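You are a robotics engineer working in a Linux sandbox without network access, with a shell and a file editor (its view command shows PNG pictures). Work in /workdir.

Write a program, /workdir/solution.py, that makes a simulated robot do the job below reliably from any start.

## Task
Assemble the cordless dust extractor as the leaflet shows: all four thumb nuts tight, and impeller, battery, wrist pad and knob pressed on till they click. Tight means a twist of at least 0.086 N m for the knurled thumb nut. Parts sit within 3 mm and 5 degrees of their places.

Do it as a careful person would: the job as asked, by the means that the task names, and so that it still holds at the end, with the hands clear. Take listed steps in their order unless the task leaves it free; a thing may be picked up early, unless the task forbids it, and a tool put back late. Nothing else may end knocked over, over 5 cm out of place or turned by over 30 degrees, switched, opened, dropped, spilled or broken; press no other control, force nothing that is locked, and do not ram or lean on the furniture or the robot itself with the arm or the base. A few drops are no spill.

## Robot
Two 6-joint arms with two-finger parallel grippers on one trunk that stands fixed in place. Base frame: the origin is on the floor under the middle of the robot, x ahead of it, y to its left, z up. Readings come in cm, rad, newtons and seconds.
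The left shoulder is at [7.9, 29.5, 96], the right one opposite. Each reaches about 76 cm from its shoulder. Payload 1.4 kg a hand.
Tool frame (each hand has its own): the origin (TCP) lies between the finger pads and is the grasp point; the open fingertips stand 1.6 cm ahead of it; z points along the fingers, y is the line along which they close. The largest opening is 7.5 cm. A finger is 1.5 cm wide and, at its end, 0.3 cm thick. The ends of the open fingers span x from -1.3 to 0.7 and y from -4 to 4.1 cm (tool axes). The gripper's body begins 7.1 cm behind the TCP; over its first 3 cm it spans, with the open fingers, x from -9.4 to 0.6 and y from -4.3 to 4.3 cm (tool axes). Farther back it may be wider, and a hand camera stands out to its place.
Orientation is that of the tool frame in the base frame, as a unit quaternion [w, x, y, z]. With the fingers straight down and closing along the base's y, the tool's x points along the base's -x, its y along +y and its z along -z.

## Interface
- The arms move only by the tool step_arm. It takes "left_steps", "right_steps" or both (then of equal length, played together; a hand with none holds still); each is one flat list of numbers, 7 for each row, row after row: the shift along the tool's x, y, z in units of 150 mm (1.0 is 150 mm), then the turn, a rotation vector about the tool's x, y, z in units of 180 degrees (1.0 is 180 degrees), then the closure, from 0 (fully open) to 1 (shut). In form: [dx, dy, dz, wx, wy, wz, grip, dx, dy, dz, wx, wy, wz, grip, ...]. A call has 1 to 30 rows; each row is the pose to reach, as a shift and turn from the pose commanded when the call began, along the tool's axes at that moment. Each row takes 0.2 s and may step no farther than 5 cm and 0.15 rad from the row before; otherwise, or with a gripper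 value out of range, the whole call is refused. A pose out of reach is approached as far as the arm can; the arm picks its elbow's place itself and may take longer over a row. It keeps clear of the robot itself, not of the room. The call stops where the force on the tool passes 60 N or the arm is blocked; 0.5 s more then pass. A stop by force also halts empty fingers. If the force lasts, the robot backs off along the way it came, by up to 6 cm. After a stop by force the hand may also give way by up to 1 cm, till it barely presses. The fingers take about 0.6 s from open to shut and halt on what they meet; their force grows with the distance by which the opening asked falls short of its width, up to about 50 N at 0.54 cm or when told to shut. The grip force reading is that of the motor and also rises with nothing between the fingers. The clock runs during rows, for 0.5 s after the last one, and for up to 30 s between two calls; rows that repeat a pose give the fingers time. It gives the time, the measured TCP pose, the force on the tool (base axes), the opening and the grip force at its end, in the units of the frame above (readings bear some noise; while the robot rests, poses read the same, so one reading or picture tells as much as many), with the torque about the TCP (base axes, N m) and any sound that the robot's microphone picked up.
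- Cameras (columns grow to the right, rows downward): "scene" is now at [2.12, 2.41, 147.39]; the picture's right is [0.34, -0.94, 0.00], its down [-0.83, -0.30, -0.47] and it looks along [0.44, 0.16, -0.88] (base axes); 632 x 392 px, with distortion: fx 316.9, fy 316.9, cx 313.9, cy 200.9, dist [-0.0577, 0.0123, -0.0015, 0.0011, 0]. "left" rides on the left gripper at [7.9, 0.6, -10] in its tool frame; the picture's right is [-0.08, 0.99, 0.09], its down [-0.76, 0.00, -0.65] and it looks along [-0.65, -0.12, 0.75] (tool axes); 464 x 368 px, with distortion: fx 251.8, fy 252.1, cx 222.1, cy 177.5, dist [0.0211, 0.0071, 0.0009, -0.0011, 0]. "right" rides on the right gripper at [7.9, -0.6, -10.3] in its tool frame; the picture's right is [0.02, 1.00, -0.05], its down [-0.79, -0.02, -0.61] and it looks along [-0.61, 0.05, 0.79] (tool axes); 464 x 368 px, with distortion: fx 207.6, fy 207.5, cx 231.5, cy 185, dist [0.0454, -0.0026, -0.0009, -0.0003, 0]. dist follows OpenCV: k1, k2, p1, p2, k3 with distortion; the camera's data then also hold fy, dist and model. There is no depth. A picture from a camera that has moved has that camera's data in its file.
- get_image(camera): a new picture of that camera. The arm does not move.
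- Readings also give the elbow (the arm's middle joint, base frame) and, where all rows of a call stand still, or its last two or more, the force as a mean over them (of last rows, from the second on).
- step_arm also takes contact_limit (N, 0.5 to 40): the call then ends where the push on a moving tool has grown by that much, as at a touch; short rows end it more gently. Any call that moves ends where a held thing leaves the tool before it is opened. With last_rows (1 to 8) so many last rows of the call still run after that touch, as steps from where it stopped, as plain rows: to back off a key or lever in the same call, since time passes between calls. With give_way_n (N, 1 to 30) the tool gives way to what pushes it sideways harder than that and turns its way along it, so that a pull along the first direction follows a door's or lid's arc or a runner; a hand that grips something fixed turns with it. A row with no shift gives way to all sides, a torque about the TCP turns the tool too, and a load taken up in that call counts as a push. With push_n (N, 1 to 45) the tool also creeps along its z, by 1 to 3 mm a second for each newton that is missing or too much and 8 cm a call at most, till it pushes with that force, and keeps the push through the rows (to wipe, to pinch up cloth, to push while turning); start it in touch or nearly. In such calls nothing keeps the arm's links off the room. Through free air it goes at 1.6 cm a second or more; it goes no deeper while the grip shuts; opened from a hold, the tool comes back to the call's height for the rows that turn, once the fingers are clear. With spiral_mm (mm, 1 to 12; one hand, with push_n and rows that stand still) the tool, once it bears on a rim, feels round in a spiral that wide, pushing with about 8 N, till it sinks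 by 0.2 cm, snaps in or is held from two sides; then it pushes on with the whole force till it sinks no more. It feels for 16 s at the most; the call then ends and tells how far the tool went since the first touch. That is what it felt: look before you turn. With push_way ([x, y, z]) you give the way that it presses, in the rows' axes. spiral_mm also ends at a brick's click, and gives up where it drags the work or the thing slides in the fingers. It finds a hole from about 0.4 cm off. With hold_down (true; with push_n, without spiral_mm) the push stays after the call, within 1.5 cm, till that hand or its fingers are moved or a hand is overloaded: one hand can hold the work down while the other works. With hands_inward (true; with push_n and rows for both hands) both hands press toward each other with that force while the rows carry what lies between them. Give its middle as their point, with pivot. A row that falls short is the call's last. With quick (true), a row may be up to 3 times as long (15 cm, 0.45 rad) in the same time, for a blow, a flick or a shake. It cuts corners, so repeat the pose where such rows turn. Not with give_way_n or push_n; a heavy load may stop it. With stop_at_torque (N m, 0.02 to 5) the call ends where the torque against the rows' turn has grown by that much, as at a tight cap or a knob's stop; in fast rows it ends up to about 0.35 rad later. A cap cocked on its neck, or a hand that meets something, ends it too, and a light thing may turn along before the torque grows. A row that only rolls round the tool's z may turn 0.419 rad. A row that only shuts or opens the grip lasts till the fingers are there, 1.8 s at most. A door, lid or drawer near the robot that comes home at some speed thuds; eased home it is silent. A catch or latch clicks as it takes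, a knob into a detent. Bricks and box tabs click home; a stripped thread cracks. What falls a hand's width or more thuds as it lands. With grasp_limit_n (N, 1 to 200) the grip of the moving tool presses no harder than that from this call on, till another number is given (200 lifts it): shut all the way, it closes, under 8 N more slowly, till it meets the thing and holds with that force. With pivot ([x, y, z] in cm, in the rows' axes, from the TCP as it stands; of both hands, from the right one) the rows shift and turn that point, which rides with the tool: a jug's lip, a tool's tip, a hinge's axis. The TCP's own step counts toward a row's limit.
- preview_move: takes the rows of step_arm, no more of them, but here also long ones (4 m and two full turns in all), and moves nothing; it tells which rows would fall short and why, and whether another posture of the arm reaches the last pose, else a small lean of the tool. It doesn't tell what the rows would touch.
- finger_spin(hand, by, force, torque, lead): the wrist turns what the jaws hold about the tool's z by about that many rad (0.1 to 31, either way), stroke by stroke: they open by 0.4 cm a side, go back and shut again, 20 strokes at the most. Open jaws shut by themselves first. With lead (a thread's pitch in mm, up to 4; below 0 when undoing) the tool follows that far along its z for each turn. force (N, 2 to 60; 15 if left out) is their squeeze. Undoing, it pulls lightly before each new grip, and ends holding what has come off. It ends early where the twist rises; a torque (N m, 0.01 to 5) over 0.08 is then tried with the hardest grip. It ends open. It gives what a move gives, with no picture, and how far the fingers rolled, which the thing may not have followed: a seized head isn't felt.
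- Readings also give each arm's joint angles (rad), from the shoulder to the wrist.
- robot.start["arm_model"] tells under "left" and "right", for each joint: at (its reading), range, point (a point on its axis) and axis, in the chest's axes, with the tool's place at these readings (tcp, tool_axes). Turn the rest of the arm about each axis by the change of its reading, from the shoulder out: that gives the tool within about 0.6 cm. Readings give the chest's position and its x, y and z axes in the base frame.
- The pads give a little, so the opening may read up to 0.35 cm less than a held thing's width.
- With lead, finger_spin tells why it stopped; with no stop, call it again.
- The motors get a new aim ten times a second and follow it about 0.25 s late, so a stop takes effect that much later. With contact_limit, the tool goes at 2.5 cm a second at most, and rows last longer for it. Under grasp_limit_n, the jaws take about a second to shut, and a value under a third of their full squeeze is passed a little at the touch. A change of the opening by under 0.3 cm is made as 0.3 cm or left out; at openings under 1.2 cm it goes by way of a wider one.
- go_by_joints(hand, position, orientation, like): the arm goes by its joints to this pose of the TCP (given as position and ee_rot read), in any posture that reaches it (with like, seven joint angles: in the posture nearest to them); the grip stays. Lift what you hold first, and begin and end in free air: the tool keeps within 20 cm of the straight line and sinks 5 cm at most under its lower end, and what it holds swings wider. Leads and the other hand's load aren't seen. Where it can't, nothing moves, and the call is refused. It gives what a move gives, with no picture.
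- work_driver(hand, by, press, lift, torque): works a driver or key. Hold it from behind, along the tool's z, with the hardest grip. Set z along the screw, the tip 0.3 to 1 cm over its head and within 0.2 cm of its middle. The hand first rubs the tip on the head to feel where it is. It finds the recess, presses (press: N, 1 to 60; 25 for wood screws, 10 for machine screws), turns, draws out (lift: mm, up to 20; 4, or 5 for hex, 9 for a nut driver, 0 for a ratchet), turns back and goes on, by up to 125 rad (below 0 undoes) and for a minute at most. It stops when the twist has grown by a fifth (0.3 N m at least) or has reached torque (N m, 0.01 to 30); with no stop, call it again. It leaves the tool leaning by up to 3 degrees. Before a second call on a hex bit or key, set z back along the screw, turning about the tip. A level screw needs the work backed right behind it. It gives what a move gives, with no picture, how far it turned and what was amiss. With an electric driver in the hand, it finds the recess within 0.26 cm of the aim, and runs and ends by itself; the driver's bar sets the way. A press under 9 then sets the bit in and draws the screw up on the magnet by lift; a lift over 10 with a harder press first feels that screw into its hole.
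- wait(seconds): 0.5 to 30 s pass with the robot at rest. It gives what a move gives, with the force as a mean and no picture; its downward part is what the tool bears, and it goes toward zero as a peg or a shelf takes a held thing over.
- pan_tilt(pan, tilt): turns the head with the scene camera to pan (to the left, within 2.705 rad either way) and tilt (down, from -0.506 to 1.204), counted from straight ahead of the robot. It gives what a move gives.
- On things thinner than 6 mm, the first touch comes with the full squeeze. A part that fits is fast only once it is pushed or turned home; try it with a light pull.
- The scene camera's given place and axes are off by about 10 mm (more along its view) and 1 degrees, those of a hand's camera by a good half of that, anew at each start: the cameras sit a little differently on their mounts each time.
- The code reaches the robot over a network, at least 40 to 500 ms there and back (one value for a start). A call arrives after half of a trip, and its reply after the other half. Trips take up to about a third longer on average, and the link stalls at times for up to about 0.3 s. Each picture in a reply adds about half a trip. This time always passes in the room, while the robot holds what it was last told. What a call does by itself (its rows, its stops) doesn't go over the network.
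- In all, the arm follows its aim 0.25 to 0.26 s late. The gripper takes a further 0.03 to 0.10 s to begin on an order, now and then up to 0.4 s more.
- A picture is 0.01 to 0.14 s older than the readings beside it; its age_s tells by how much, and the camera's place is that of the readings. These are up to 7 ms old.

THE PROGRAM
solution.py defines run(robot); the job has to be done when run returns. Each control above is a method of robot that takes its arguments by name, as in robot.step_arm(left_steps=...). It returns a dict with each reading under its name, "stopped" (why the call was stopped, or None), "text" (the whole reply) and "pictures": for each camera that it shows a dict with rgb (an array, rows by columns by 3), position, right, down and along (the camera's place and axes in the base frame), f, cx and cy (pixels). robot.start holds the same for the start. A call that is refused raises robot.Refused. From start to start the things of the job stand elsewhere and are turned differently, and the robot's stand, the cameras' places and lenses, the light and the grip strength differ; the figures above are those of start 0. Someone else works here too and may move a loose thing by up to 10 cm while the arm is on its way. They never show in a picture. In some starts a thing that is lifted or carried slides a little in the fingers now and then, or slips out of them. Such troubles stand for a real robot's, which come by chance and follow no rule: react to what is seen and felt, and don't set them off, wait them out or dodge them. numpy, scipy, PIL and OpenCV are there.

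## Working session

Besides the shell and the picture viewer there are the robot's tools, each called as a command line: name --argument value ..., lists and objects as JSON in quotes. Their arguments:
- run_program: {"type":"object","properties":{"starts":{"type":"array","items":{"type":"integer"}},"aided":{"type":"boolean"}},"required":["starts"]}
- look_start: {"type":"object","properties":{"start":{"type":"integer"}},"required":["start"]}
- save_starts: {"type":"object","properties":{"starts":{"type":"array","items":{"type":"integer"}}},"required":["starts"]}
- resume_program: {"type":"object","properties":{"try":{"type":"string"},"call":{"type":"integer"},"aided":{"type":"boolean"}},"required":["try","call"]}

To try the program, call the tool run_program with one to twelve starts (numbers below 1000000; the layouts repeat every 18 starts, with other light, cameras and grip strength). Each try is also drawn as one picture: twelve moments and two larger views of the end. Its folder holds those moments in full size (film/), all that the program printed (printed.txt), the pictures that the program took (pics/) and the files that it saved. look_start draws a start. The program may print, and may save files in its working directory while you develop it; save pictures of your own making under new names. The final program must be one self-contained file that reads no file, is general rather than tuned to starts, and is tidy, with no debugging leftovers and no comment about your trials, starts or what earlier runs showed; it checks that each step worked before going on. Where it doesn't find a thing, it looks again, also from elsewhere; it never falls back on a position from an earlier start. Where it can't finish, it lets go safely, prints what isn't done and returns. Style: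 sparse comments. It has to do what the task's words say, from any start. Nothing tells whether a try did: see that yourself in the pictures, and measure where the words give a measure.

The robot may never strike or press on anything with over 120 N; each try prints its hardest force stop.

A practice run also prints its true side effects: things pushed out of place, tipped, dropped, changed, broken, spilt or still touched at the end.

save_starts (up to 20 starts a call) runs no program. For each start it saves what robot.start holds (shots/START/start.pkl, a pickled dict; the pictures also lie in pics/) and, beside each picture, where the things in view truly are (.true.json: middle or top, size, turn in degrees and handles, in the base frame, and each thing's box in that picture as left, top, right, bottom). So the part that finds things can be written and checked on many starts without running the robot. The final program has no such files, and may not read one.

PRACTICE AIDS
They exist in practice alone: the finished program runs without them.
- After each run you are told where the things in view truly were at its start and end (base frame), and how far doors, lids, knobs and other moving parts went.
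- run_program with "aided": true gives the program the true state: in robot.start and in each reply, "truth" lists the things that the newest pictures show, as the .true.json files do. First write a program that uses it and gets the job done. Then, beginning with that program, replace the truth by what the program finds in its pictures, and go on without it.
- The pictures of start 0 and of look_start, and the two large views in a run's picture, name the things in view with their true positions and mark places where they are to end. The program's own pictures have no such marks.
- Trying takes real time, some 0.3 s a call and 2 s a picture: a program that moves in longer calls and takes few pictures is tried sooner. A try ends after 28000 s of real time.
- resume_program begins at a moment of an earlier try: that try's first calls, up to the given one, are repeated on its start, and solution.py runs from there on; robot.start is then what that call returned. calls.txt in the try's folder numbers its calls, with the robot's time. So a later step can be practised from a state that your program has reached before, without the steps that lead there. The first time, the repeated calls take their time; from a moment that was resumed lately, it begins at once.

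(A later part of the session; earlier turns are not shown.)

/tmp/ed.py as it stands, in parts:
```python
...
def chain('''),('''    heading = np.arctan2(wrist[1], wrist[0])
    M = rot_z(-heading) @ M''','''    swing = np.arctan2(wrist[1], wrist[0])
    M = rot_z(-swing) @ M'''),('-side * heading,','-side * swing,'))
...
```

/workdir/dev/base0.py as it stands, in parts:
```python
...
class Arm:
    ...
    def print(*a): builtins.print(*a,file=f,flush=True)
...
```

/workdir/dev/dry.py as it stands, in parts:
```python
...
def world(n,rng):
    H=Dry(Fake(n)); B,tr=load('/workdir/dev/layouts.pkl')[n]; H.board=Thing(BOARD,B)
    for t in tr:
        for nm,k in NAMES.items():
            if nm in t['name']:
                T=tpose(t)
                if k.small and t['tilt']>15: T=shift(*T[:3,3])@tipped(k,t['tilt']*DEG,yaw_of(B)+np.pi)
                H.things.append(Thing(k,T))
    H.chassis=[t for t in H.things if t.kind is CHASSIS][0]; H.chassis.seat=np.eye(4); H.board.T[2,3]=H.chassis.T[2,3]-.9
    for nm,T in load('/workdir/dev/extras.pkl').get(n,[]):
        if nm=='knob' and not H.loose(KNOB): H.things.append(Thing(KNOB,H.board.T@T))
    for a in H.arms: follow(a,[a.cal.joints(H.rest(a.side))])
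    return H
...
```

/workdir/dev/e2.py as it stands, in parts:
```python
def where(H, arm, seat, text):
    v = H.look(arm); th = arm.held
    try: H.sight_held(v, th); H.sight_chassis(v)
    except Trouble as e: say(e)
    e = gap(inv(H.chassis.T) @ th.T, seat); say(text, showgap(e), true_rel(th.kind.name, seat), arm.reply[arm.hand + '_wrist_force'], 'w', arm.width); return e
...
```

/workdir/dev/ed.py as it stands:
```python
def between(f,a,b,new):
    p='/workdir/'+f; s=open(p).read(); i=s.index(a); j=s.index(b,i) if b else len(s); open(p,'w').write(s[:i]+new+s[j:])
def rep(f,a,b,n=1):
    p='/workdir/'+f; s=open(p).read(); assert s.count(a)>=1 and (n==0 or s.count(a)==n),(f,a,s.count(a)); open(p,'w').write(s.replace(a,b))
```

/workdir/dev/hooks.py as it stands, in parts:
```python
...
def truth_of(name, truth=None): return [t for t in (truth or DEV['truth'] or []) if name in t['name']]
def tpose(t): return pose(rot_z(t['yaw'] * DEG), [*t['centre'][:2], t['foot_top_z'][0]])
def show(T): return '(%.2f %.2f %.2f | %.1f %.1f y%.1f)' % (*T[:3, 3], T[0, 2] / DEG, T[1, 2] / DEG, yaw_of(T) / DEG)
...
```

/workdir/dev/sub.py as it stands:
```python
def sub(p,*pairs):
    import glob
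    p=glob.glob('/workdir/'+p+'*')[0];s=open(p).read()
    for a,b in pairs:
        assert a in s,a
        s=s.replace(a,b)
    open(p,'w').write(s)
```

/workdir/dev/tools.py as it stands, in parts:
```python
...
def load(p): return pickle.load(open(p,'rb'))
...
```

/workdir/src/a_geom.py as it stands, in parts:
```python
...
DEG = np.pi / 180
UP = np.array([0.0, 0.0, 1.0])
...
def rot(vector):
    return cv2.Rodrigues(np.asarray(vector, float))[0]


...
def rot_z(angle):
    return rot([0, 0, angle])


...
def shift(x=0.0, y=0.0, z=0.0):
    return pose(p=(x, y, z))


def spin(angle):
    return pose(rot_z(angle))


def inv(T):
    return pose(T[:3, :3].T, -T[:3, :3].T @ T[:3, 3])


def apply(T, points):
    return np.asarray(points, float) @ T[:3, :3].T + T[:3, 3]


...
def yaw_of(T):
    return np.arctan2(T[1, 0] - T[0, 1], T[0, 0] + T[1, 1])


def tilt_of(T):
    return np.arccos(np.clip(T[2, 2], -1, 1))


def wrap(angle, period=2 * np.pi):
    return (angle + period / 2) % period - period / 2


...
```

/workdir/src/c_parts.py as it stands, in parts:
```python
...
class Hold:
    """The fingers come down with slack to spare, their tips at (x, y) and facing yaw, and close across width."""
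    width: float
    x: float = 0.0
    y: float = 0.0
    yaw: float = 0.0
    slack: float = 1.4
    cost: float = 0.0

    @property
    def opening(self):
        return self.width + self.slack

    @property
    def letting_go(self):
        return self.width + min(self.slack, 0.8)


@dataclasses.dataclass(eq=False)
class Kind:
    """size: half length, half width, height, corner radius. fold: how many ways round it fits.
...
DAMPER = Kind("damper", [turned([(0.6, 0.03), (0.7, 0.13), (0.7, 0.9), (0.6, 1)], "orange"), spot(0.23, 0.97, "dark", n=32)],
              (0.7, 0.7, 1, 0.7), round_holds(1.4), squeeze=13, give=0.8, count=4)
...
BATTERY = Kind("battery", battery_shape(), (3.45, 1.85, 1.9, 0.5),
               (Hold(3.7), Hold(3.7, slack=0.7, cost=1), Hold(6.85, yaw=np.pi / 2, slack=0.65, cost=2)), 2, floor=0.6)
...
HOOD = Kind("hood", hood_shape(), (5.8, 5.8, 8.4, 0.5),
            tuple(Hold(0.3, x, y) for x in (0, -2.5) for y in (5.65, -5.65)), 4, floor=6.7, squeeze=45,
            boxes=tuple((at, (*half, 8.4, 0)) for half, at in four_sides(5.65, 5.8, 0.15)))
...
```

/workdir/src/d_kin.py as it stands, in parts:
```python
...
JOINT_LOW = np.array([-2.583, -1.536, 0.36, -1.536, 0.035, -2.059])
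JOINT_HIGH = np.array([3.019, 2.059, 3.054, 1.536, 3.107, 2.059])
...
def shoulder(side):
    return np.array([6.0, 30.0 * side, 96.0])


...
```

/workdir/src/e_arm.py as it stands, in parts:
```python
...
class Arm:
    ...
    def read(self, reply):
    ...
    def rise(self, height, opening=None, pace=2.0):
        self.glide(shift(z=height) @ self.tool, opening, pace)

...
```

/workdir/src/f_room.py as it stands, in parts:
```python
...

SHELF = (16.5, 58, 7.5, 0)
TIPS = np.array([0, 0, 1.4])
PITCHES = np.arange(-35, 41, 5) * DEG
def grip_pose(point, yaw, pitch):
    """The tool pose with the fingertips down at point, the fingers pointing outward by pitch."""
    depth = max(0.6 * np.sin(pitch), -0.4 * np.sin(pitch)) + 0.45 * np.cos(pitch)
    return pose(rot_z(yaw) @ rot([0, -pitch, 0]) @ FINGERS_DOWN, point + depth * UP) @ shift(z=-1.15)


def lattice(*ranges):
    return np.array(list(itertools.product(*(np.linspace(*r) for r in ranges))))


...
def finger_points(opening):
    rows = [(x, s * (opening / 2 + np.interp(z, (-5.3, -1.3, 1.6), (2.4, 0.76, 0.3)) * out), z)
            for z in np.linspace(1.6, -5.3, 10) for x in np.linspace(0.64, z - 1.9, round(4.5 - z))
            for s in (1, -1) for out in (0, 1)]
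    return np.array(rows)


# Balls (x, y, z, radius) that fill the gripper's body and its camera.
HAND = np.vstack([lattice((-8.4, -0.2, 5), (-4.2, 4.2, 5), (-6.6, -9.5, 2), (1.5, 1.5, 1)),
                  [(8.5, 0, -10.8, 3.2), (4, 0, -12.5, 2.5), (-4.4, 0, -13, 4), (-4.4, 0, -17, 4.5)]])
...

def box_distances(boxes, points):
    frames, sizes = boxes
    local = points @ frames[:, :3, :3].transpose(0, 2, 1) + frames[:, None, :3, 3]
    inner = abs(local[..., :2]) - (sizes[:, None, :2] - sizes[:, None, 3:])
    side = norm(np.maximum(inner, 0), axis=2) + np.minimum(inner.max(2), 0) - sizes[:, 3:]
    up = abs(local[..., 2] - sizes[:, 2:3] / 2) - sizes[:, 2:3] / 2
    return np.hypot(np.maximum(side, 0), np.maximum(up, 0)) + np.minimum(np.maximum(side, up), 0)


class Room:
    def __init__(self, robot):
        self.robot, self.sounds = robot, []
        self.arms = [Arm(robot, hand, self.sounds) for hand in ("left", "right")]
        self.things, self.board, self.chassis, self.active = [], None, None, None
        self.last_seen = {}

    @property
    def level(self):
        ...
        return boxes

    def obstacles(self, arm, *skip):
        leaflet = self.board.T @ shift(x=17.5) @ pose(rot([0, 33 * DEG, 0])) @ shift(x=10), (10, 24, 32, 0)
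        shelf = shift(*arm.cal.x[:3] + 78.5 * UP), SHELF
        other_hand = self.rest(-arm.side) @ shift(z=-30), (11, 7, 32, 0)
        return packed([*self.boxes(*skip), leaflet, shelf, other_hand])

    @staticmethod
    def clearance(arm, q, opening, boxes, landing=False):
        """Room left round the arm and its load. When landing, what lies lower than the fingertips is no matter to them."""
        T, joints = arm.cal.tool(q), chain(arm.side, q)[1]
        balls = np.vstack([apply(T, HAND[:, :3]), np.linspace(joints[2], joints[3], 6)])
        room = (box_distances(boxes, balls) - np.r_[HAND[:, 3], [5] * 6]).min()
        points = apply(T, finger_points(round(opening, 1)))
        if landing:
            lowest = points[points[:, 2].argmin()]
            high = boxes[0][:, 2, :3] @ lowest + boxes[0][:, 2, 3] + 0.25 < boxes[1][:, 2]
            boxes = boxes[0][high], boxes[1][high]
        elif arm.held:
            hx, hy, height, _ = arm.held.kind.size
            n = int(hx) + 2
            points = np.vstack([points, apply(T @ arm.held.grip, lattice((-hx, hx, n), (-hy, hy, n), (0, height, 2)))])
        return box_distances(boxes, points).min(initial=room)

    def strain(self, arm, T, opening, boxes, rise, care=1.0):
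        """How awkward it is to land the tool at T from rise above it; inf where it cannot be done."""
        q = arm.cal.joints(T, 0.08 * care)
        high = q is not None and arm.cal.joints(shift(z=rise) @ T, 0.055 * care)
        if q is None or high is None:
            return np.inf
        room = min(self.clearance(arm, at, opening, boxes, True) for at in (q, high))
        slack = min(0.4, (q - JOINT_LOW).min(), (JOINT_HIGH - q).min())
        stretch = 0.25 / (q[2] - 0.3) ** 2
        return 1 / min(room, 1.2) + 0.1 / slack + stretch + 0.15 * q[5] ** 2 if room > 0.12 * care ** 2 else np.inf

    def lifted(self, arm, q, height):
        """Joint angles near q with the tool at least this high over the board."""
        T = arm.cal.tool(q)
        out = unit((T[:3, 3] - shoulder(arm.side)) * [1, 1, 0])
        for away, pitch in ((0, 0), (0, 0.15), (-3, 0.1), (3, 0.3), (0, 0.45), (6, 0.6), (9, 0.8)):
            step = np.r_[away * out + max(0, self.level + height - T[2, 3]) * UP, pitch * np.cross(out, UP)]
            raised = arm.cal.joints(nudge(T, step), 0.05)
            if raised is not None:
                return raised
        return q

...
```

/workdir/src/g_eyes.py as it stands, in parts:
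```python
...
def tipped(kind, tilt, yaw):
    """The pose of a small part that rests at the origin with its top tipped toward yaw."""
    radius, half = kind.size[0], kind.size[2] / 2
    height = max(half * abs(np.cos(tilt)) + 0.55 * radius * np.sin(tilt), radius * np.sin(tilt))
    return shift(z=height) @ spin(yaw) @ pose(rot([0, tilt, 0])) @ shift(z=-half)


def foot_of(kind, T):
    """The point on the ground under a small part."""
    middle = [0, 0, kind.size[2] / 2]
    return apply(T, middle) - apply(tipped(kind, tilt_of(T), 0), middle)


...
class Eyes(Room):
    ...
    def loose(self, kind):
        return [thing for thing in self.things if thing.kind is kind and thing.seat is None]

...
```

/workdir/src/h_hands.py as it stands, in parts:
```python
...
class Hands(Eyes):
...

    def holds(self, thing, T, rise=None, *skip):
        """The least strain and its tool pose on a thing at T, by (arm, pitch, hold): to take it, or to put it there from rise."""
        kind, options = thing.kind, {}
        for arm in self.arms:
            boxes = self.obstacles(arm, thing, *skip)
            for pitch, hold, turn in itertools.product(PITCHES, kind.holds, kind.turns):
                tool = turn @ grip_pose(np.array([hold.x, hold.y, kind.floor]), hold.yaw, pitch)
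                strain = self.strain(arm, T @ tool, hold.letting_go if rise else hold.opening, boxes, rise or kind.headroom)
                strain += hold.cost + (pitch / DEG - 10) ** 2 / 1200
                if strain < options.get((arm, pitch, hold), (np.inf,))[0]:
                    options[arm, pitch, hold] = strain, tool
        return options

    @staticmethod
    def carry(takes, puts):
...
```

View /workdir/v/a.png

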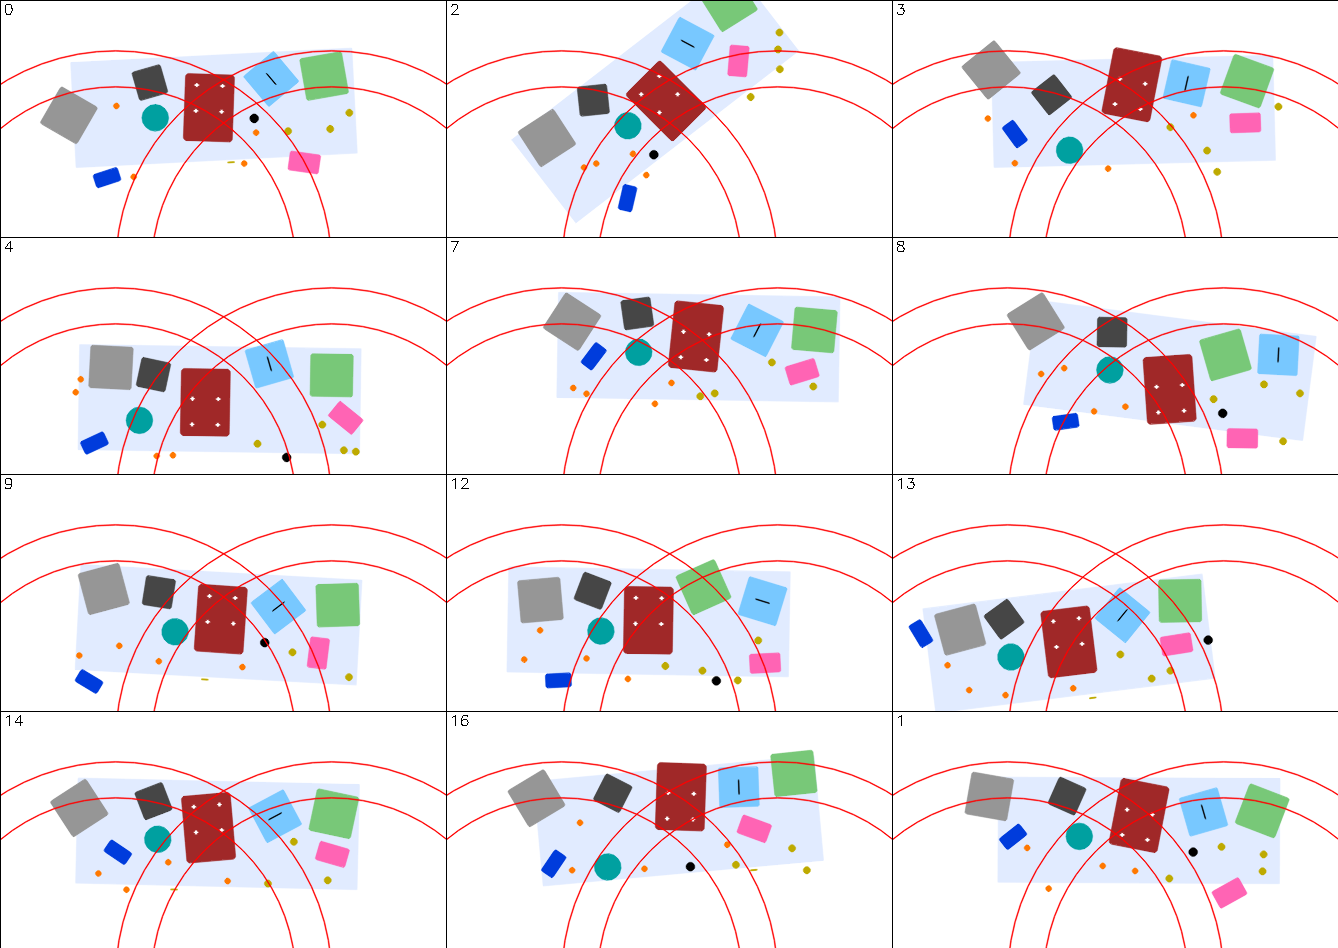

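```bash
cd /workdir && cat > /tmp/e.py <<'E'
exec(open('/workdir/dev/ed.py').read())
rep('src/f_room.py','SHELF = (16.5, 58, 7.5, 0)','SHELF = (15.6, 58, 7.5, 0)')
rep('src/f_room.py','(-4.2, 4.2, 5)','(-3.2, 3.2, 4)')
between('src/f_room.py','def box_distances','class Room','''def box_distances(boxes, points):
    frames, sizes = boxes
    x, y, z = (frames[:, :3, :3] @ points.T + frames[:, :3, 3:]).transpose(1, 0, 2)
    hx, hy, height, corner = sizes.T[..., None]
    x, y, up = abs(x) - (hx - corner), abs(y) - (hy - corner), abs(z - height / 2) - height / 2
    return outside(outside(x, y) - corner, up)


def outside(a, b):
    """The distance from a square corner, given those from its two sides."""
    return np.where((a > 0) & (b > 0), np.sqrt(a * a + b * b), np.maximum(a, b))


''')
between('src/f_room.py','    @staticmethod\n    def clearance','    def lifted','''    @staticmethod
    def clearance(arm, q, opening, boxes, landing=False):
        """Room left round the arm and its load. When landing, what lies lower than the fingertips is no matter to them."""
        T, joints = arm.cal.tool(q), chain(arm.side, q)[1]
        balls = np.vstack([apply(T, HAND[:, :3]), np.linspace(joints[2], joints[3], 6)])
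        room = (box_distances(boxes, balls) - np.r_[HAND[:, 3], [5] * 6]).min()
        points = apply(T, finger_points(round(opening, 1)))
        near = box_distances(boxes, T[None, :3, 3])[:, 0] < 20
        if landing:
            near &= boxes[0][:, 2] @ np.r_[points[points[:, 2].argmin()], 1] + 0.25 < boxes[1][:, 2]
        elif arm.held:
            hx, hy, height, _ = arm.held.kind.size
            n = int(hx) + 2
            points = np.vstack([points, apply(T @ arm.held.grip, lattice((-hx, hx, n), (-hy, hy, n), (0, height, 2)))])
        return box_distances((boxes[0][near], boxes[1][near]), points).min(initial=room)

    def strain(self, arm, T, opening, boxes, rise, care=1.0, limit=np.inf):
        """How awkward it is to land the tool at T from rise above it; inf where it cannot be done or passes limit."""
        q = arm.cal.joints(T, 0.08 * care)
        if q is None:
            return np.inf
        strain = 0.1 / min(0.4, *(q - JOINT_LOW), *(JOINT_HIGH - q)) + 0.25 / (q[2] - 0.3) ** 2 + 0.15 * q[5] ** 2
        high = arm.cal.joints(shift(z=rise) @ T, 0.055 * care) if strain + 1 / 1.2 < limit else None
        if high is None:
            return np.inf
        room = self.clearance(arm, q, opening, boxes, True)
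        if room > 0:
            room = min(room, self.clearance(arm, high, opening, boxes, True))
        return strain + 1 / min(room, 1.2) if room > 0.12 * care ** 2 else np.inf

''')
between('src/h_hands.py','    def holds','    @staticmethod\n    def carry','''    def holds(self, thing, T, rise=None, *skip):
        """The least strain and its tool pose on a thing at T, by (arm, pitch, hold): to take it, or to put it there from rise."""
        kind, options = thing.kind, {}
        for arm in self.arms:
            boxes, outward = self.obstacles(arm, thing, *skip), (T[:3, 3] - shoulder(arm.side)) * [1, 1, 0] @ T[:3, :3]
            for pitch, hold in itertools.product(PITCHES, kind.holds):
                least, opening = np.inf, hold.letting_go if rise else hold.opening
                for tool in sorted(kind.turns @ hold.pose(kind.floor, pitch), key=lambda tool: tool[:3, 0] @ outward):
                    strain = self.strain(arm, T @ tool, opening, boxes, rise or kind.headroom, limit=least)
                    if strain < least:
                        least, options[arm, pitch, hold] = strain, (strain + hold.cost + (pitch / DEG - 10) ** 2 / 1200, tool)
        return options

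''')
rep('src/c_parts.py','''        return self.width + min(self.slack, 0.8)
''','''        return self.width + min(self.slack, 0.8)

    def pose(self, floor, pitch):
        return grip_pose(np.array([self.x, self.y, floor]), self.yaw, pitch)
''')
rep('src/c_parts.py','''    @property
    def turns(self):
        return [spin(2 * np.pi * k / self.fold) for k in range(self.fold)]''','''    @functools.cached_property
    def turns(self):
        return np.array([spin(2 * np.pi * k / self.fold) for k in range(self.fold)])''')
E
python3 /tmp/e.py && time dev/dryall | cut -c1-330
```

```text
0 (46 7 y-93) 29s drag(46 y-93) L15|L20|R20|L25|rame L20|ller L15|R30 tL10:2.4|R30 tL25:2.4|L35 tL14:2.4|!!tipped NOGET|tery L5| pad R30|knob R25|hood L15|lter R35|ille R30
1 (43 -5 y92) 37s drag(48 y87) R15|R15|drag(43 y92) L20|L10|rame L20|ller L20|R15 tR10:2.4|R15 tR10:2.4|R10 tR10:2.4|R15 tR10:2.4|tery L35| pad R0 e0.78|knob R15 e0.79|hood L15|lter R15|ille R15
2 (50 -0 y-52) 27s drag(50 y-52) L15|L20|L25|R35|rame L25|ller L25|R25 tR20:2.4|R35 tR40:1.8|R40 pe0.69 tL20:2.4|R20 tR20:2.4|tery R15| pad R30|knob R15|hood L20|lter !!filter NOGET|ille !!grille NOGET
3 (57 -4 y79) 24s R25|L30|R35|L25|rame L30|ller R25|R25 tR40:2.4|R25 tR29:2.4|R20 tR14:2.4|R30 e0.76 tR40:1.8|tery !!seat of battery is out of reach| pad !!seat of wrist pad is out of reach|knob -|hood L25|lter R30|ille R30
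4 (34 5 y89) 55s L0|L5|!!daNOGET|!!daNOGET|rame L10|ller L10|R10 tR10:2.4|R20 tR10:2.4|R5 tR10:2.4|R15 tR14:2.4|tery L25| pad R0|knob !!knob NOGET|hood L10|lter R15|ille R15
5 (42 -5 y95) 40s R15|R10|L15|L15|rame L20|ller L15|R15 tR10:2.4|R15 tR10:2.4|R20 tR10:2.4|R15** tR10:2.4|tery L5 >down L29| pad R0|knob -|hood L10|lter R15|ille R15
6 (45 10 y87) 39s drag(45 y87) L15|L15|L10|L10|rame L15|ller L10|L15 tL10:2.4|L15 tL10:2.4|R15 tR14:2.4|L25 tL10:2.4|tery L25| pad L40 pe0.56|knob standup(25) R20* >down standup(5) R40* >down L30|hood L15|lter R30|ille R25
7 (48 -6 y95) 36s R20|drag(48 y95) L25|L25|R25|rame L30|ller L25|R15 tR14:2.4|R15 tR10:2.4|R10 tR10:2.4|R30 tR14:2.4|tery L25** >down R30| pad !!seat of wrist pad is out of reach|knob -|hood L20|lter R15|ille R20
8 (38 -15 y94) 32s R10|R15|L20|L15|rame R25|ller R15|R10 tR10:2.4|R10 tR10:2.4|R10 tR10:2.4|!!NOGET|tery R20| pad R25|knob R10|hood L20|lter R15|ille R10
9 (40 1 y-94) 27s L10|L15|R10|R20|rame L15|ller L15|R15 tR10:2.4|R15 tR14:2.4|!!tipped NOGET|-|tery L5| pad R10|knob L15|hood L15|lter R10|ille R15
10 (50 5 y-88) 24s drag(50 y-88) L20|L25|L25|L30|rame L30|ller L25|L30 tL14:2.4|R35 tR40:1.8|L35 tL35:2.4|R20 tR25:2.4|tery L30| pad R30|knob -|hood L20|lter R40|ille R35
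11 (40 -1 y-83) 36s L10|L15|L15|L20|rame L15|ller R15|R15 tR10:2.4|R15 tR14:2.4|R20 tR20:2.4|R10 tR10:2.4|tery L20| pad R30|knob L15|hood L15|lter R5|ille R15
12 (40 6 y-91) 44s L10|L5|L35|R20|rame L15|ller L15|L15 tL10:2.4|L15 tL14:2.4|R25 tL10:2.4|!!NOGET|tery L35| pad R30|knob L25|hood L10|lter R20|ille R20
13 (34 13 y-83) 34s L0|L15|L15|L25|rame L10|ller L10|L10 tL10:2.4|L15 tL10:2.4|L20 tL10:2.4|!!tipped NOGET|tery !!battery NOGET| pad R30|knob R25|hood L10|lter L5|ille R25
14 (41 3 y-90) 37s drag(45 y-87) L15|L20|drag(41 y-90) L15|L15|rame L20|ller L15|R20 tR14:2.4|R20 tR14:2.4|R25 tL10:2.4|standup(24) L5* >down standup(6) L40* >down R15 tR10:2.4|tery L5| pad R30|knob -|hood L15|lter R15|ille R20
15 (44 3 y-95) 35s drag(44 y-95) L15|L15|L25|R5|rame L15|ller L15|R20 tR20:2.4|R20 tR20:2.4|R25 tL14:2.4|R5 tR10:2.4|tery L5| pad R30|knob -|hood L15|lter R25|ille R20
16 (56 -3 y88) 18s R25|R20|L30|L20|rame L30|ller R30|R30 tR35:2.2|R25 tR29:2.4|R20 tR14:2.4|!!tipped NOGET|tery !!seat of battery is out of reach| pad !!seat of wrist pad is out of reach|knob L40**|hood L25|lter R30|ille R30
real	4m59.826s
user	9m38.033s
sys	0m0.832s
```

```bash
cd /workdir && cat > /tmp/bf.py <<'E'
import sys; args=sys.argv[1:]; sys.argv=sys.argv[:1]
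exec(open('/workdir/dev/dry.py').read())
def gp(point,yaw,pitch,lean,opening):
    T=pose(rot_z(yaw)@rot([lean,0,0])@rot_z(-yaw),point+UP*abs(np.sin(lean))*(opening/2+.2))@grip_pose(np.zeros(3),yaw,pitch)
    return T
def brute(H,t,yaws,pitches=PITCHES):
    k=t.kind; foot=foot_of(k,t.T); op=k.holds[1].opening; out=[]
    print(k.name,show(t.T),'board',apply(inv(H.board.T),foot),'tilt',round(tilt_of(t.T)/DEG))
    for lean,x,fl in itertools.product((0,10,20),(0,-.4),(0,.35)):
        best=(-9,)
        for arm in H.arms:
            boxes=H.obstacles(arm,t)
            for yaw,p,s in itertools.product(yaws,pitches,(1,-1)[:1+(lean>0)]):
                T=gp(foot+rot_z(yaw)@[x,0,fl],yaw,p,s*lean*DEG,op); q=arm.cal.joints(T,.08); h=q is not None and arm.cal.joints(shift(z=k.headroom)@T,.055)
                if q is None or h is None: continue
                r=H.clearance(arm,q,op,boxes,True)
                if r>best[0]: best=max(best,(round(float(min(r,H.clearance(arm,h,op,boxes,True))),2),arm.hand[0],round(wrap(yaw)/DEG),round(p/DEG)))
        out.append('l%d x%.1f f%.2f %s'%(lean,x,fl,best))
    for i in range(0,12,4): print('   ',' | '.join(out[i:i+4]))
for n in map(int,args):
    H=world(n,np.random.default_rng(n))
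    for t in H.things:
        if t.kind.small:
            if tilt_of(t.T)>.3:
                top=np.arctan2(t.T[1,2],t.T[0,2]); brute(H,t,[top,top+np.pi])
            elif not H.holds(t,t.T): brute(H,t,np.arange(24)*15*DEG)
E
export OMP_NUM_THREADS=1; (python3 /tmp/bf.py 4 0 9 > /tmp/a.txt &  python3 /tmp/bf.py 8 12 13 16 14 6 > /tmp/b.txt; wait; cat /tmp/a.txt /tmp/b.txt)
```

```text
damper (19.30 18.60 74.10 | 0.0 0.0 y134.0) board [-16.03  17.23  -0.  ] tilt 0
    l0 x0.0 f0.00 (-0.02, 'r', 165, 40) | l0 x0.0 f0.35 (0.1, 'r', -15, -25) | l0 x-0.4 f0.00 (0.11, 'r', 165, 40) | l0 x-0.4 f0.35 (0.23, 'r', -15, -25)
    l10 x0.0 f0.00 (-0.02, 'l', -90, 30) | l10 x0.0 f0.35 (0.17, 'l', 75, 0) | l10 x-0.4 f0.00 (-0.02, 'l', -90, 30) | l10 x-0.4 f0.35 (0.22, 'r', -15, -25)
    l20 x0.0 f0.00 (-0.05, 'l', -75, 15) | l20 x0.0 f0.35 (0.15, 'l', -75, 10) | l20 x-0.4 f0.00 (0.05, 'l', -75, 20) | l20 x-0.4 f0.35 (0.21, 'l', -75, 15)
damper (19.50 14.10 74.10 | 0.0 0.0 y136.0) board [-15.76  12.74  -0.  ] tilt 0
    l0 x0.0 f0.00 (-0.2, 'l', 15, -25) | l0 x0.0 f0.35 (0.13, 'l', 0, -25) | l0 x-0.4 f0.00 (-0.12, 'l', 15, -25) | l0 x-0.4 f0.35 (0.19, 'l', 15, -25)
    l10 x0.0 f0.00 (-0.09, 'l', -60, -25) | l10 x0.0 f0.35 (0.16, 'l', 0, -25) | l10 x-0.4 f0.00 (-0.11, 'l', 60, -25) | l10 x-0.4 f0.35 (0.24, 'l', 45, -25)
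    l20 x0.0 f0.00 (-0.15, 'l', -75, 15) | l20 x0.0 f0.35 (0.02, 'r', 60, -5) | l20 x-0.4 f0.00 (-0.11, 'l', -75, 25) | l20 x-0.4 f0.35 (0.06, 'l', 75, 0)
knob (18.90 -17.50 74.10 | 0.0 0.0 y-32.0) board [-15.9  -18.87   0.  ] tilt 0
    l0 x0.0 f0.00 (-0.12, 'r', 0, -25) | l0 x0.0 f0.35 (0.23, 'r', 0, -25) | l0 x-0.4 f0.00 (-0.12, 'r', 15, -25) | l0 x-0.4 f0.35 (0.23, 'r', 0, -25)
    l10 x0.0 f0.00 (-0.05, 'r', 45, -25) | l10 x0.0 f0.35 (0.3, 'r', 30, -25) | l10 x-0.4 f0.00 (0.02, 'l', 30, -30) | l10 x-0.4 f0.35 (0.3, 'r', 45, -25)
    l20 x0.0 f0.00 (-0.24, 'r', 15, -30) | l20 x0.0 f0.35 (0.08, 'l', 30, -30) | l20 x-0.4 f0.00 (-0.14, 'r', -30, -20) | l20 x-0.4 f0.35 (0.09, 'l', 15, -30)
thumb nut (35.05 -2.07 74.58 | -57.2 -3.0 y-177.0) board [-16.    -3.97  -0.4 ] tilt 90
    l0 x0.0 f0.00 (-0.37, 'r', 3, -20) | l0 x0.0 f0.35 (1.0, 'l', 3, 35) | l0 x-0.4 f0.00 (-0.37, 'l', 3, -15) | l0 x-0.4 f0.35 (1.28, 'l', 3, 35)
    l10 x0.0 f0.00 (-0.4, 'r', 3, -15) | l10 x0.0 f0.35 (0.99, 'l', 3, 35) | l10 x-0.4 f0.00 (-0.39, 'r', 3, -20) | l10 x-0.4 f0.35 (1.34, 'l', 3, 35)
    l20 x0.0 f0.00 (-0.4, 'l', -177, -30) | l20 x0.0 f0.35 (0.98, 'r', 3, 40) | l20 x-0.4 f0.00 (-0.4, 'r', 3, -25) | l20 x-0.4 f0.35 (1.29, 'r', 3, 35)
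thumb nut (23.05 5.26 74.68 | -57.2 3.2 y176.8) board [-16.02   3.    -0.3 ] tilt 90
    l0 x0.0 f0.00 (-0.27, 'r', -3, -20) | l0 x0.0 f0.35 (0.1, 'r', -3, -20) | l0 x-0.4 f0.00 (-0.27, 'r', -3, -20) | l0 x-0.4 f0.35 (0.1, 'r', -3, -20)
    l10 x0.0 f0.00 (-0.33, 'r', -3, -20) | l10 x0.0 f0.35 (0.02, 'r', -3, -20) | l10 x-0.4 f0.00 (-0.29, 'r', -3, -20) | l10 x-0.4 f0.35 (0.02, 'r', -3, -20)
    l20 x0.0 f0.00 (-0.36, 'r', 177, 20) | l20 x0.0 f0.35 (0.1, 'r', 177, 20) | l20 x-0.4 f0.00 (-0.36, 'r', 177, 20) | l20 x-0.4 f0.35 (-0.08, 'l', -3, -20)
thumb nut (23.40 -46.50 74.10 | 0.0 0.0 y29.0) board [-15.48 -33.71   0.  ] tilt 0
    l0 x0.0 f0.00 (-0.13, 'r', 60, 0) | l0 x0.0 f0.35 (0.02, 'r', 0, -15) | l0 x-0.4 f0.00 (0.06, 'r', 0, -15) | l0 x-0.4 f0.35 (0.09, 'r', -45, -10)
    l10 x0.0 f0.00 (0.07, 'r', 15, -15) | l10 x0.0 f0.35 (0.28, 'r', 15, -20) | l10 x-0.4 f0.00 (0.12, 'r', 0, -15) | l10 x-0.4 f0.35 (0.38, 'r', 0, -15)
    l20 x0.0 f0.00 (0.07, 'r', -60, -30) | l20 x0.0 f0.35 (0.41, 'r', -60, -30) | l20 x-0.4 f0.00 (0.17, 'r', -60, -30) | l20 x-0.4 f0.35 (0.5, 'r', -60, -30)
thumb nut (22.80 -18.90 74.10 | 0.0 0.0 y-85.0) board [-15.83 -25.04   0.  ] tilt 0
    l0 x0.0 f0.00 (0.18, 'l', -165, 25) | l0 x0.0 f0.35 (0.22, 'l', -165, 25) | l0 x-0.4 f0.00 (0.05, 'r', 15, -20) | l0 x-0.4 f0.35 (0.19, 'r', 15, -25)
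    l10 x0.0 f0.00 (0.35, 'l', -165, 30) | l10 x0.0 f0.35 (0.61, 'l', -165, 35) | l10 x-0.4 f0.00 (0.2, 'l', -165, 30) | l10 x-0.4 f0.35 (0.42, 'l', 30, -20)
    l20 x0.0 f0.00 (0.67, 'l', -165, 35) | l20 x0.0 f0.35 (0.8, 'l', -165, 35) | l20 x-0.4 f0.00 (0.33, 'l', -165, 40) | l20 x-0.4 f0.35 (0.54, 'l', -165, 40)
thumb nut (17.95 6.38 74.98 | -56.9 -7.1 y-172.9) board [-16.46  -4.66   0.  ] tilt 90
    l0 x0.0 f0.00 (-0.4, 'l', 7, -20) | l0 x0.0 f0.35 (-0.05, 'l', 7, -20) | l0 x-0.4 f0.00 (-0.4, 'l', 7, -20) | l0 x-0.4 f0.35 (-0.05, 'l', 7, -20)
    l10 x0.0 f0.00 (-0.38, 'r', 7, -20) | l10 x0.0 f0.35 (-0.03, 'r', 7, -20) | l10 x-0.4 f0.00 (-0.38, 'r', 7, -20) | l10 x-0.4 f0.35 (-0.03, 'r', 7, -20)
    l20 x0.0 f0.00 (-0.52, 'r', 7, -25) | l20 x0.0 f0.35 (-0.17, 'r', 7, -25) | l20 x-0.4 f0.00 (-0.52, 'r', 7, -25) | l20 x-0.4 f0.35 (-0.17, 'r', 7, -25)
thumb nut (35.95 -23.34 74.68 | -57.1 -5.2 y-174.8) board [-16.18 -19.53  -0.3 ] tilt 90
    l0 x0.0 f0.00 (-0.28, 'r', 5, -10) | l0 x0.0 f0.35 (1.17, 'r', 5, 35) | l0 x-0.4 f0.00 (-0.28, 'r', 5, -10) | l0 x-0.4 f0.35 (1.57, 'r', 5, 35)
    l10 x0.0 f0.00 (-0.27, 'l', -175, -35) | l10 x0.0 f0.35 (1.17, 'r', 5, 35) | l10 x-0.4 f0.00 (-0.27, 'l', -175, -35) | l10 x-0.4 f0.35 (1.54, 'l', 5, 35)
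    l20 x0.0 f0.00 (-0.3, 'l', -175, -30) | l20 x0.0 f0.35 (1.16, 'l', 5, 40) | l20 x-0.4 f0.00 (-0.3, 'l', -175, -30) | l20 x-0.4 f0.35 (1.49, 'r', 5, 40)
thumb nut (30.55 13.78 74.78 | -57.3 1.3 y178.7) board [-16.38  11.73  -0.2 ] tilt 90
    l0 x0.0 f0.00 (1.24, 'r', 179, 0) | l0 x0.0 f0.35 (1.24, 'r', 179, 0) | l0 x-0.4 f0.00 (0.84, 'r', 179, 0) | l0 x-0.4 f0.35 (1.13, 'r', -1, 5)
    l10 x0.0 f0.00 (1.24, 'r', 179, 0) | l10 x0.0 f0.35 (1.24, 'r', 179, 0) | l10 x-0.4 f0.00 (0.84, 'r', 179, 0) | l10 x-0.4 f0.35 (1.05, 'r', -1, 5)
    l20 x0.0 f0.00 (1.2, 'r', 179, -5) | l20 x0.0 f0.35 (1.2, 'r', 179, -5) | l20 x-0.4 f0.00 (0.8, 'r', 179, -5) | l20 x-0.4 f0.35 (0.94, 'l', -1, 5)
knob (32.22 -8.89 75.20 | -57.2 -3.8 y-176.2) board [-15.8  -18.22   0.  ] tilt 90
    l0 x0.0 f0.00 (0.59, 'l', -176, -5) | l0 x0.0 f0.35 (0.7, 'l', 4, 15) | l0 x-0.4 f0.00 (0.77, 'l', 4, 15) | l0 x-0.4 f0.35 (0.95, 'r', 4, 15)
    l10 x0.0 f0.00 (0.63, 'l', -176, 0) | l10 x0.0 f0.35 (0.72, 'r', 4, 20) | l10 x-0.4 f0.00 (0.81, 'r', 4, 15) | l10 x-0.4 f0.35 (0.97, 'l', 4, 15)
    l20 x0.0 f0.00 (0.61, 'l', -176, -10) | l20 x0.0 f0.35 (0.74, 'r', 4, 20) | l20 x-0.4 f0.00 (0.8, 'r', 4, 15) | l20 x-0.4 f0.35 (0.92, 'r', 4, 15)
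```

```bash
cd /workdir && python3 - <<'E'
exec(open('/workdir/dev/ed.py').read())
rep('dev/dry.py',"T=shift(*T[:3,3])@tipped(k,t['tilt']*DEG,yaw_of(B)+np.pi)","T=shift(*T[:2,3],tpose(truth_of('chassis',tr)[0])[2,3]-.9)@tipped(k,t['tilt']*DEG,yaw_of(B)+np.pi)")
E
cat > /tmp/why.py <<'E'
import sys; args=sys.argv[1:]; sys.argv=sys.argv[:1]
exec(open('/workdir/dev/dry.py').read())
def why(H,arm,t,T,op):
    boxes=H.obstacles(arm,t); q=arm.cal.joints(T,.08)
    if q is None: return 'noik %s'%arm.cal.joints(T,-.1)
    if arm.cal.joints(shift(z=t.kind.headroom)@T,.055) is None: return 'nohigh %s'%arm.cal.joints(shift(z=t.kind.headroom)@T,-.1)
    J=chain(arm.side,q)[1]; balls=np.vstack([apply(T,HAND[:,:3]),np.linspace(J[2],J[3],6)]); D=box_distances(boxes,balls)-np.r_[HAND[:,3],[5]*6]
    b,i=np.unravel_index(D.argmin(),D.shape); P=finger_points(round(op,1)); E=box_distances(boxes,apply(T,P))[1:]; c,j=np.unravel_index(E.argmin(),E.shape)
    return 'ball %.2f %s box %s | finger %.2f %s box %s'%(D.min(),HAND[i] if i<len(HAND) else 'arm',boxes[1][b][:3],E.min(),P[j],boxes[1][c+1][:3])
if args:
  for n in (13,9):
    H=world(n,None); t=[t for t in H.things if tilt_of(t.T)>.3][0]; foot=foot_of(t.kind,t.T); top=np.arctan2(t.T[1,2],t.T[0,2]); H.things=[x for x in H.things if x.kind is not DAMPER]
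    print(n,foot)
    for arm in H.arms:
        for yaw,p in [(top+np.pi,p) for p in(-25,-20,-15)]+[(top,p) for p in (30,35,40,45)]: print(arm.hand,round(wrap(yaw)/DEG),p,why(H,arm,t,grip_pose(foot,yaw,p*DEG),2.45))
  H=world(13,None); t=H.loose(BATTERY)[0]; print(show(t.T),show(inv(H.board.T)@t.T),show(inv(t.T)@H.loose(HOOD)[0].T))
  for h in BATTERY.holds[1:]:
    for turn in BATTERY.turns:
      for p in(-15,0,15,30): print(h.width,round(yaw_of(t.T@turn)/DEG+h.yaw/DEG),p,why(H,H.arms[0],t,t.T@turn@h.pose(.6,p*DEG),h.opening))
E
python3 /tmp/why.py 1
```

```text
13 [17.3  6.3 74.1]
left 7 -25 ball -0.85 [-8.4  3.2 -6.6  1.5] box [0.15 2.2  2.5 ] | finger -0.12 [-1.83  1.25  0.07] box [14.5 39.   0.9]
left 7 -20 ball -0.40 [  8.5   0.  -10.8   3.2] box [15.6 58.   7.5] | finger 0.05 [-1.83  1.25  0.07] box [14.5 39.   0.9]
left 7 -15 ball -0.82 [  8.5   0.  -10.8   3.2] box [15.6 58.   7.5] | finger 0.21 [-1.83  1.25  0.07] box [14.5 39.   0.9]
left -173 30 noik [ 0.96  0.49  2.21  0.7   1.1  -2.13]
left -173 35 noik None
left -173 40 noik None
left -173 45 noik None
right 7 -25 ball -0.85 [-8.4  3.2 -6.6  1.5] box [0.15 2.2  2.5 ] | finger -0.12 [-1.83  1.25  0.07] box [14.5 39.   0.9]
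right 7 -20 ball -0.40 [  8.5   0.  -10.8   3.2] box [15.6 58.   7.5] | finger 0.05 [-1.83  1.25  0.07] box [14.5 39.   0.9]
right 7 -15 ball -0.82 [  8.5   0.  -10.8   3.2] box [15.6 58.   7.5] | finger 0.21 [-1.83  1.25  0.07] box [14.5 39.   0.9]
right -173 30 noik None
right -173 35 noik None
right -173 40 noik None
right -173 45 noik None
9 [22.4  5.3 74.1]
left -3 -25 ball -0.44 [-8.4  3.2 -6.6  1.5] box [0.15 2.2  2.5 ] | finger -0.12 [-1.83  1.25  0.07] box [14.5 39.   0.9]
left -3 -20 ball 0.27 [-8.4  3.2 -6.6  1.5] box [0.15 2.2  2.5 ] | finger 0.05 [-1.83  1.25  0.07] box [14.5 39.   0.9]
left -3 -15 ball -0.28 [  8.5   0.  -10.8   3.2] box [15.6 58.   7.5] | finger 0.21 [-1.83  1.25  0.07] box [14.5 39.   0.9]
left 177 30 noik None
left 177 35 noik None
left 177 40 noik None
left 177 45 noik None
right -3 -25 ball -0.44 [-8.4  3.2 -6.6  1.5] box [0.15 2.2  2.5 ] | finger -0.12 [-1.83  1.25  0.07] box [14.5 39.   0.9]
right -3 -20 ball 0.27 [-8.4  3.2 -6.6  1.5] box [0.15 2.2  2.5 ] | finger 0.05 [-1.83  1.25  0.07] box [14.5 39.   0.9]
right -3 -15 ball -0.28 [  8.5   0.  -10.8   3.2] box [15.6 58.   7.5] | finger 0.21 [-1.83  1.25  0.07] box [14.5 39.   0.9]
right 177 30 noik [ 1.02  0.85  1.53  1.02  1.1  -2.13]
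right 177 35 noik None
right 177 40 noik None
right 177 45 noik None
(35.80 54.10 74.00 | 0.0 -0.0 y-149.0) (7.80 40.49 -0.10 | 0.0 0.0 y-156.1) (4.67 9.91 1.00 | 0.0 0.0 y-106.0)
3.7 -149 -15 noik None
3.7 -149 0 noik None
3.7 -149 15 noik None
3.7 -149 30 noik None
3.7 31 -15 ball 1.04 [-0.2 -3.2 -6.6  1.5] box [0.15 5.8  8.4 ] | finger -0.37 [-0.3 -2.2  1.6] box [14.5 39.   0.9]
3.7 31 0 ball 0.49 [-0.2 -3.2 -6.6  1.5] box [0.15 5.8  8.4 ] | finger -0.40 [ 0.64 -2.2   1.6 ] box [14.5 39.   0.9]
3.7 31 15 ball -0.06 [-0.2 -3.2 -6.6  1.5] box [0.15 5.8  8.4 ] | finger -0.41 [ 0.64 -2.2   1.6 ] box [14.5 39.   0.9]
3.7 31 30 ball -0.58 [-0.2 -3.2 -6.6  1.5] box [0.15 5.8  8.4 ] | finger -0.42 [ 0.64 -2.2   1.6 ] box [14.5 39.   0.9]
6.85 -59 -15 ball -1.57 [-8.4   1.07 -6.6   1.5 ] box [5.8  0.15 8.4 ] | finger -0.31 [-0.3  -4.05  1.6 ] box [14.5 39.   0.9]
6.85 -59 0 ball -1.50 [-4.3 -3.2 -6.6  1.5] box [0.15 5.8  8.4 ] | finger -0.40 [-0.3  -4.05  1.6 ] box [14.5 39.   0.9]
6.85 -59 15 ball -0.57 [-6.35 -3.2  -6.6   1.5 ] box [0.15 5.8  8.4 ] | finger -0.17 [-0.3  -3.75  1.6 ] box [14.5 39.   0.9]
6.85 -59 30 ball 1.43 [-8.4 -3.2 -6.6  1.5] box [0.15 5.8  8.4 ] | finger -0.18 [ 0.17 -4.05  1.6 ] box [14.5 39.   0.9]
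6.85 121 -15 ball 2.28 [  8.5   0.  -10.8   3.2] box [0.15 5.8  8.4 ] | finger -0.25 [0.17 3.75 1.6 ] box [14.5 39.   0.9]
6.85 121 0 ball 0.66 [  8.5   0.  -10.8   3.2] box [5.8  0.15 8.4 ] | finger -0.40 [0.64 3.75 1.6 ] box [14.5 39.   0.9]
6.85 121 15 ball -1.91 [  8.5   0.  -10.8   3.2] box [5.8  0.15 8.4 ] | finger -0.41 [0.64 3.75 1.6 ] box [14.5 39.   0.9]
6.85 121 30 ball -3.13 [  8.5   0.  -10.8   3.2] box [5.8  0.15 8.4 ] | finger -0.42 [0.64 4.05 1.6 ] box [14.5 39.   0.9]
```

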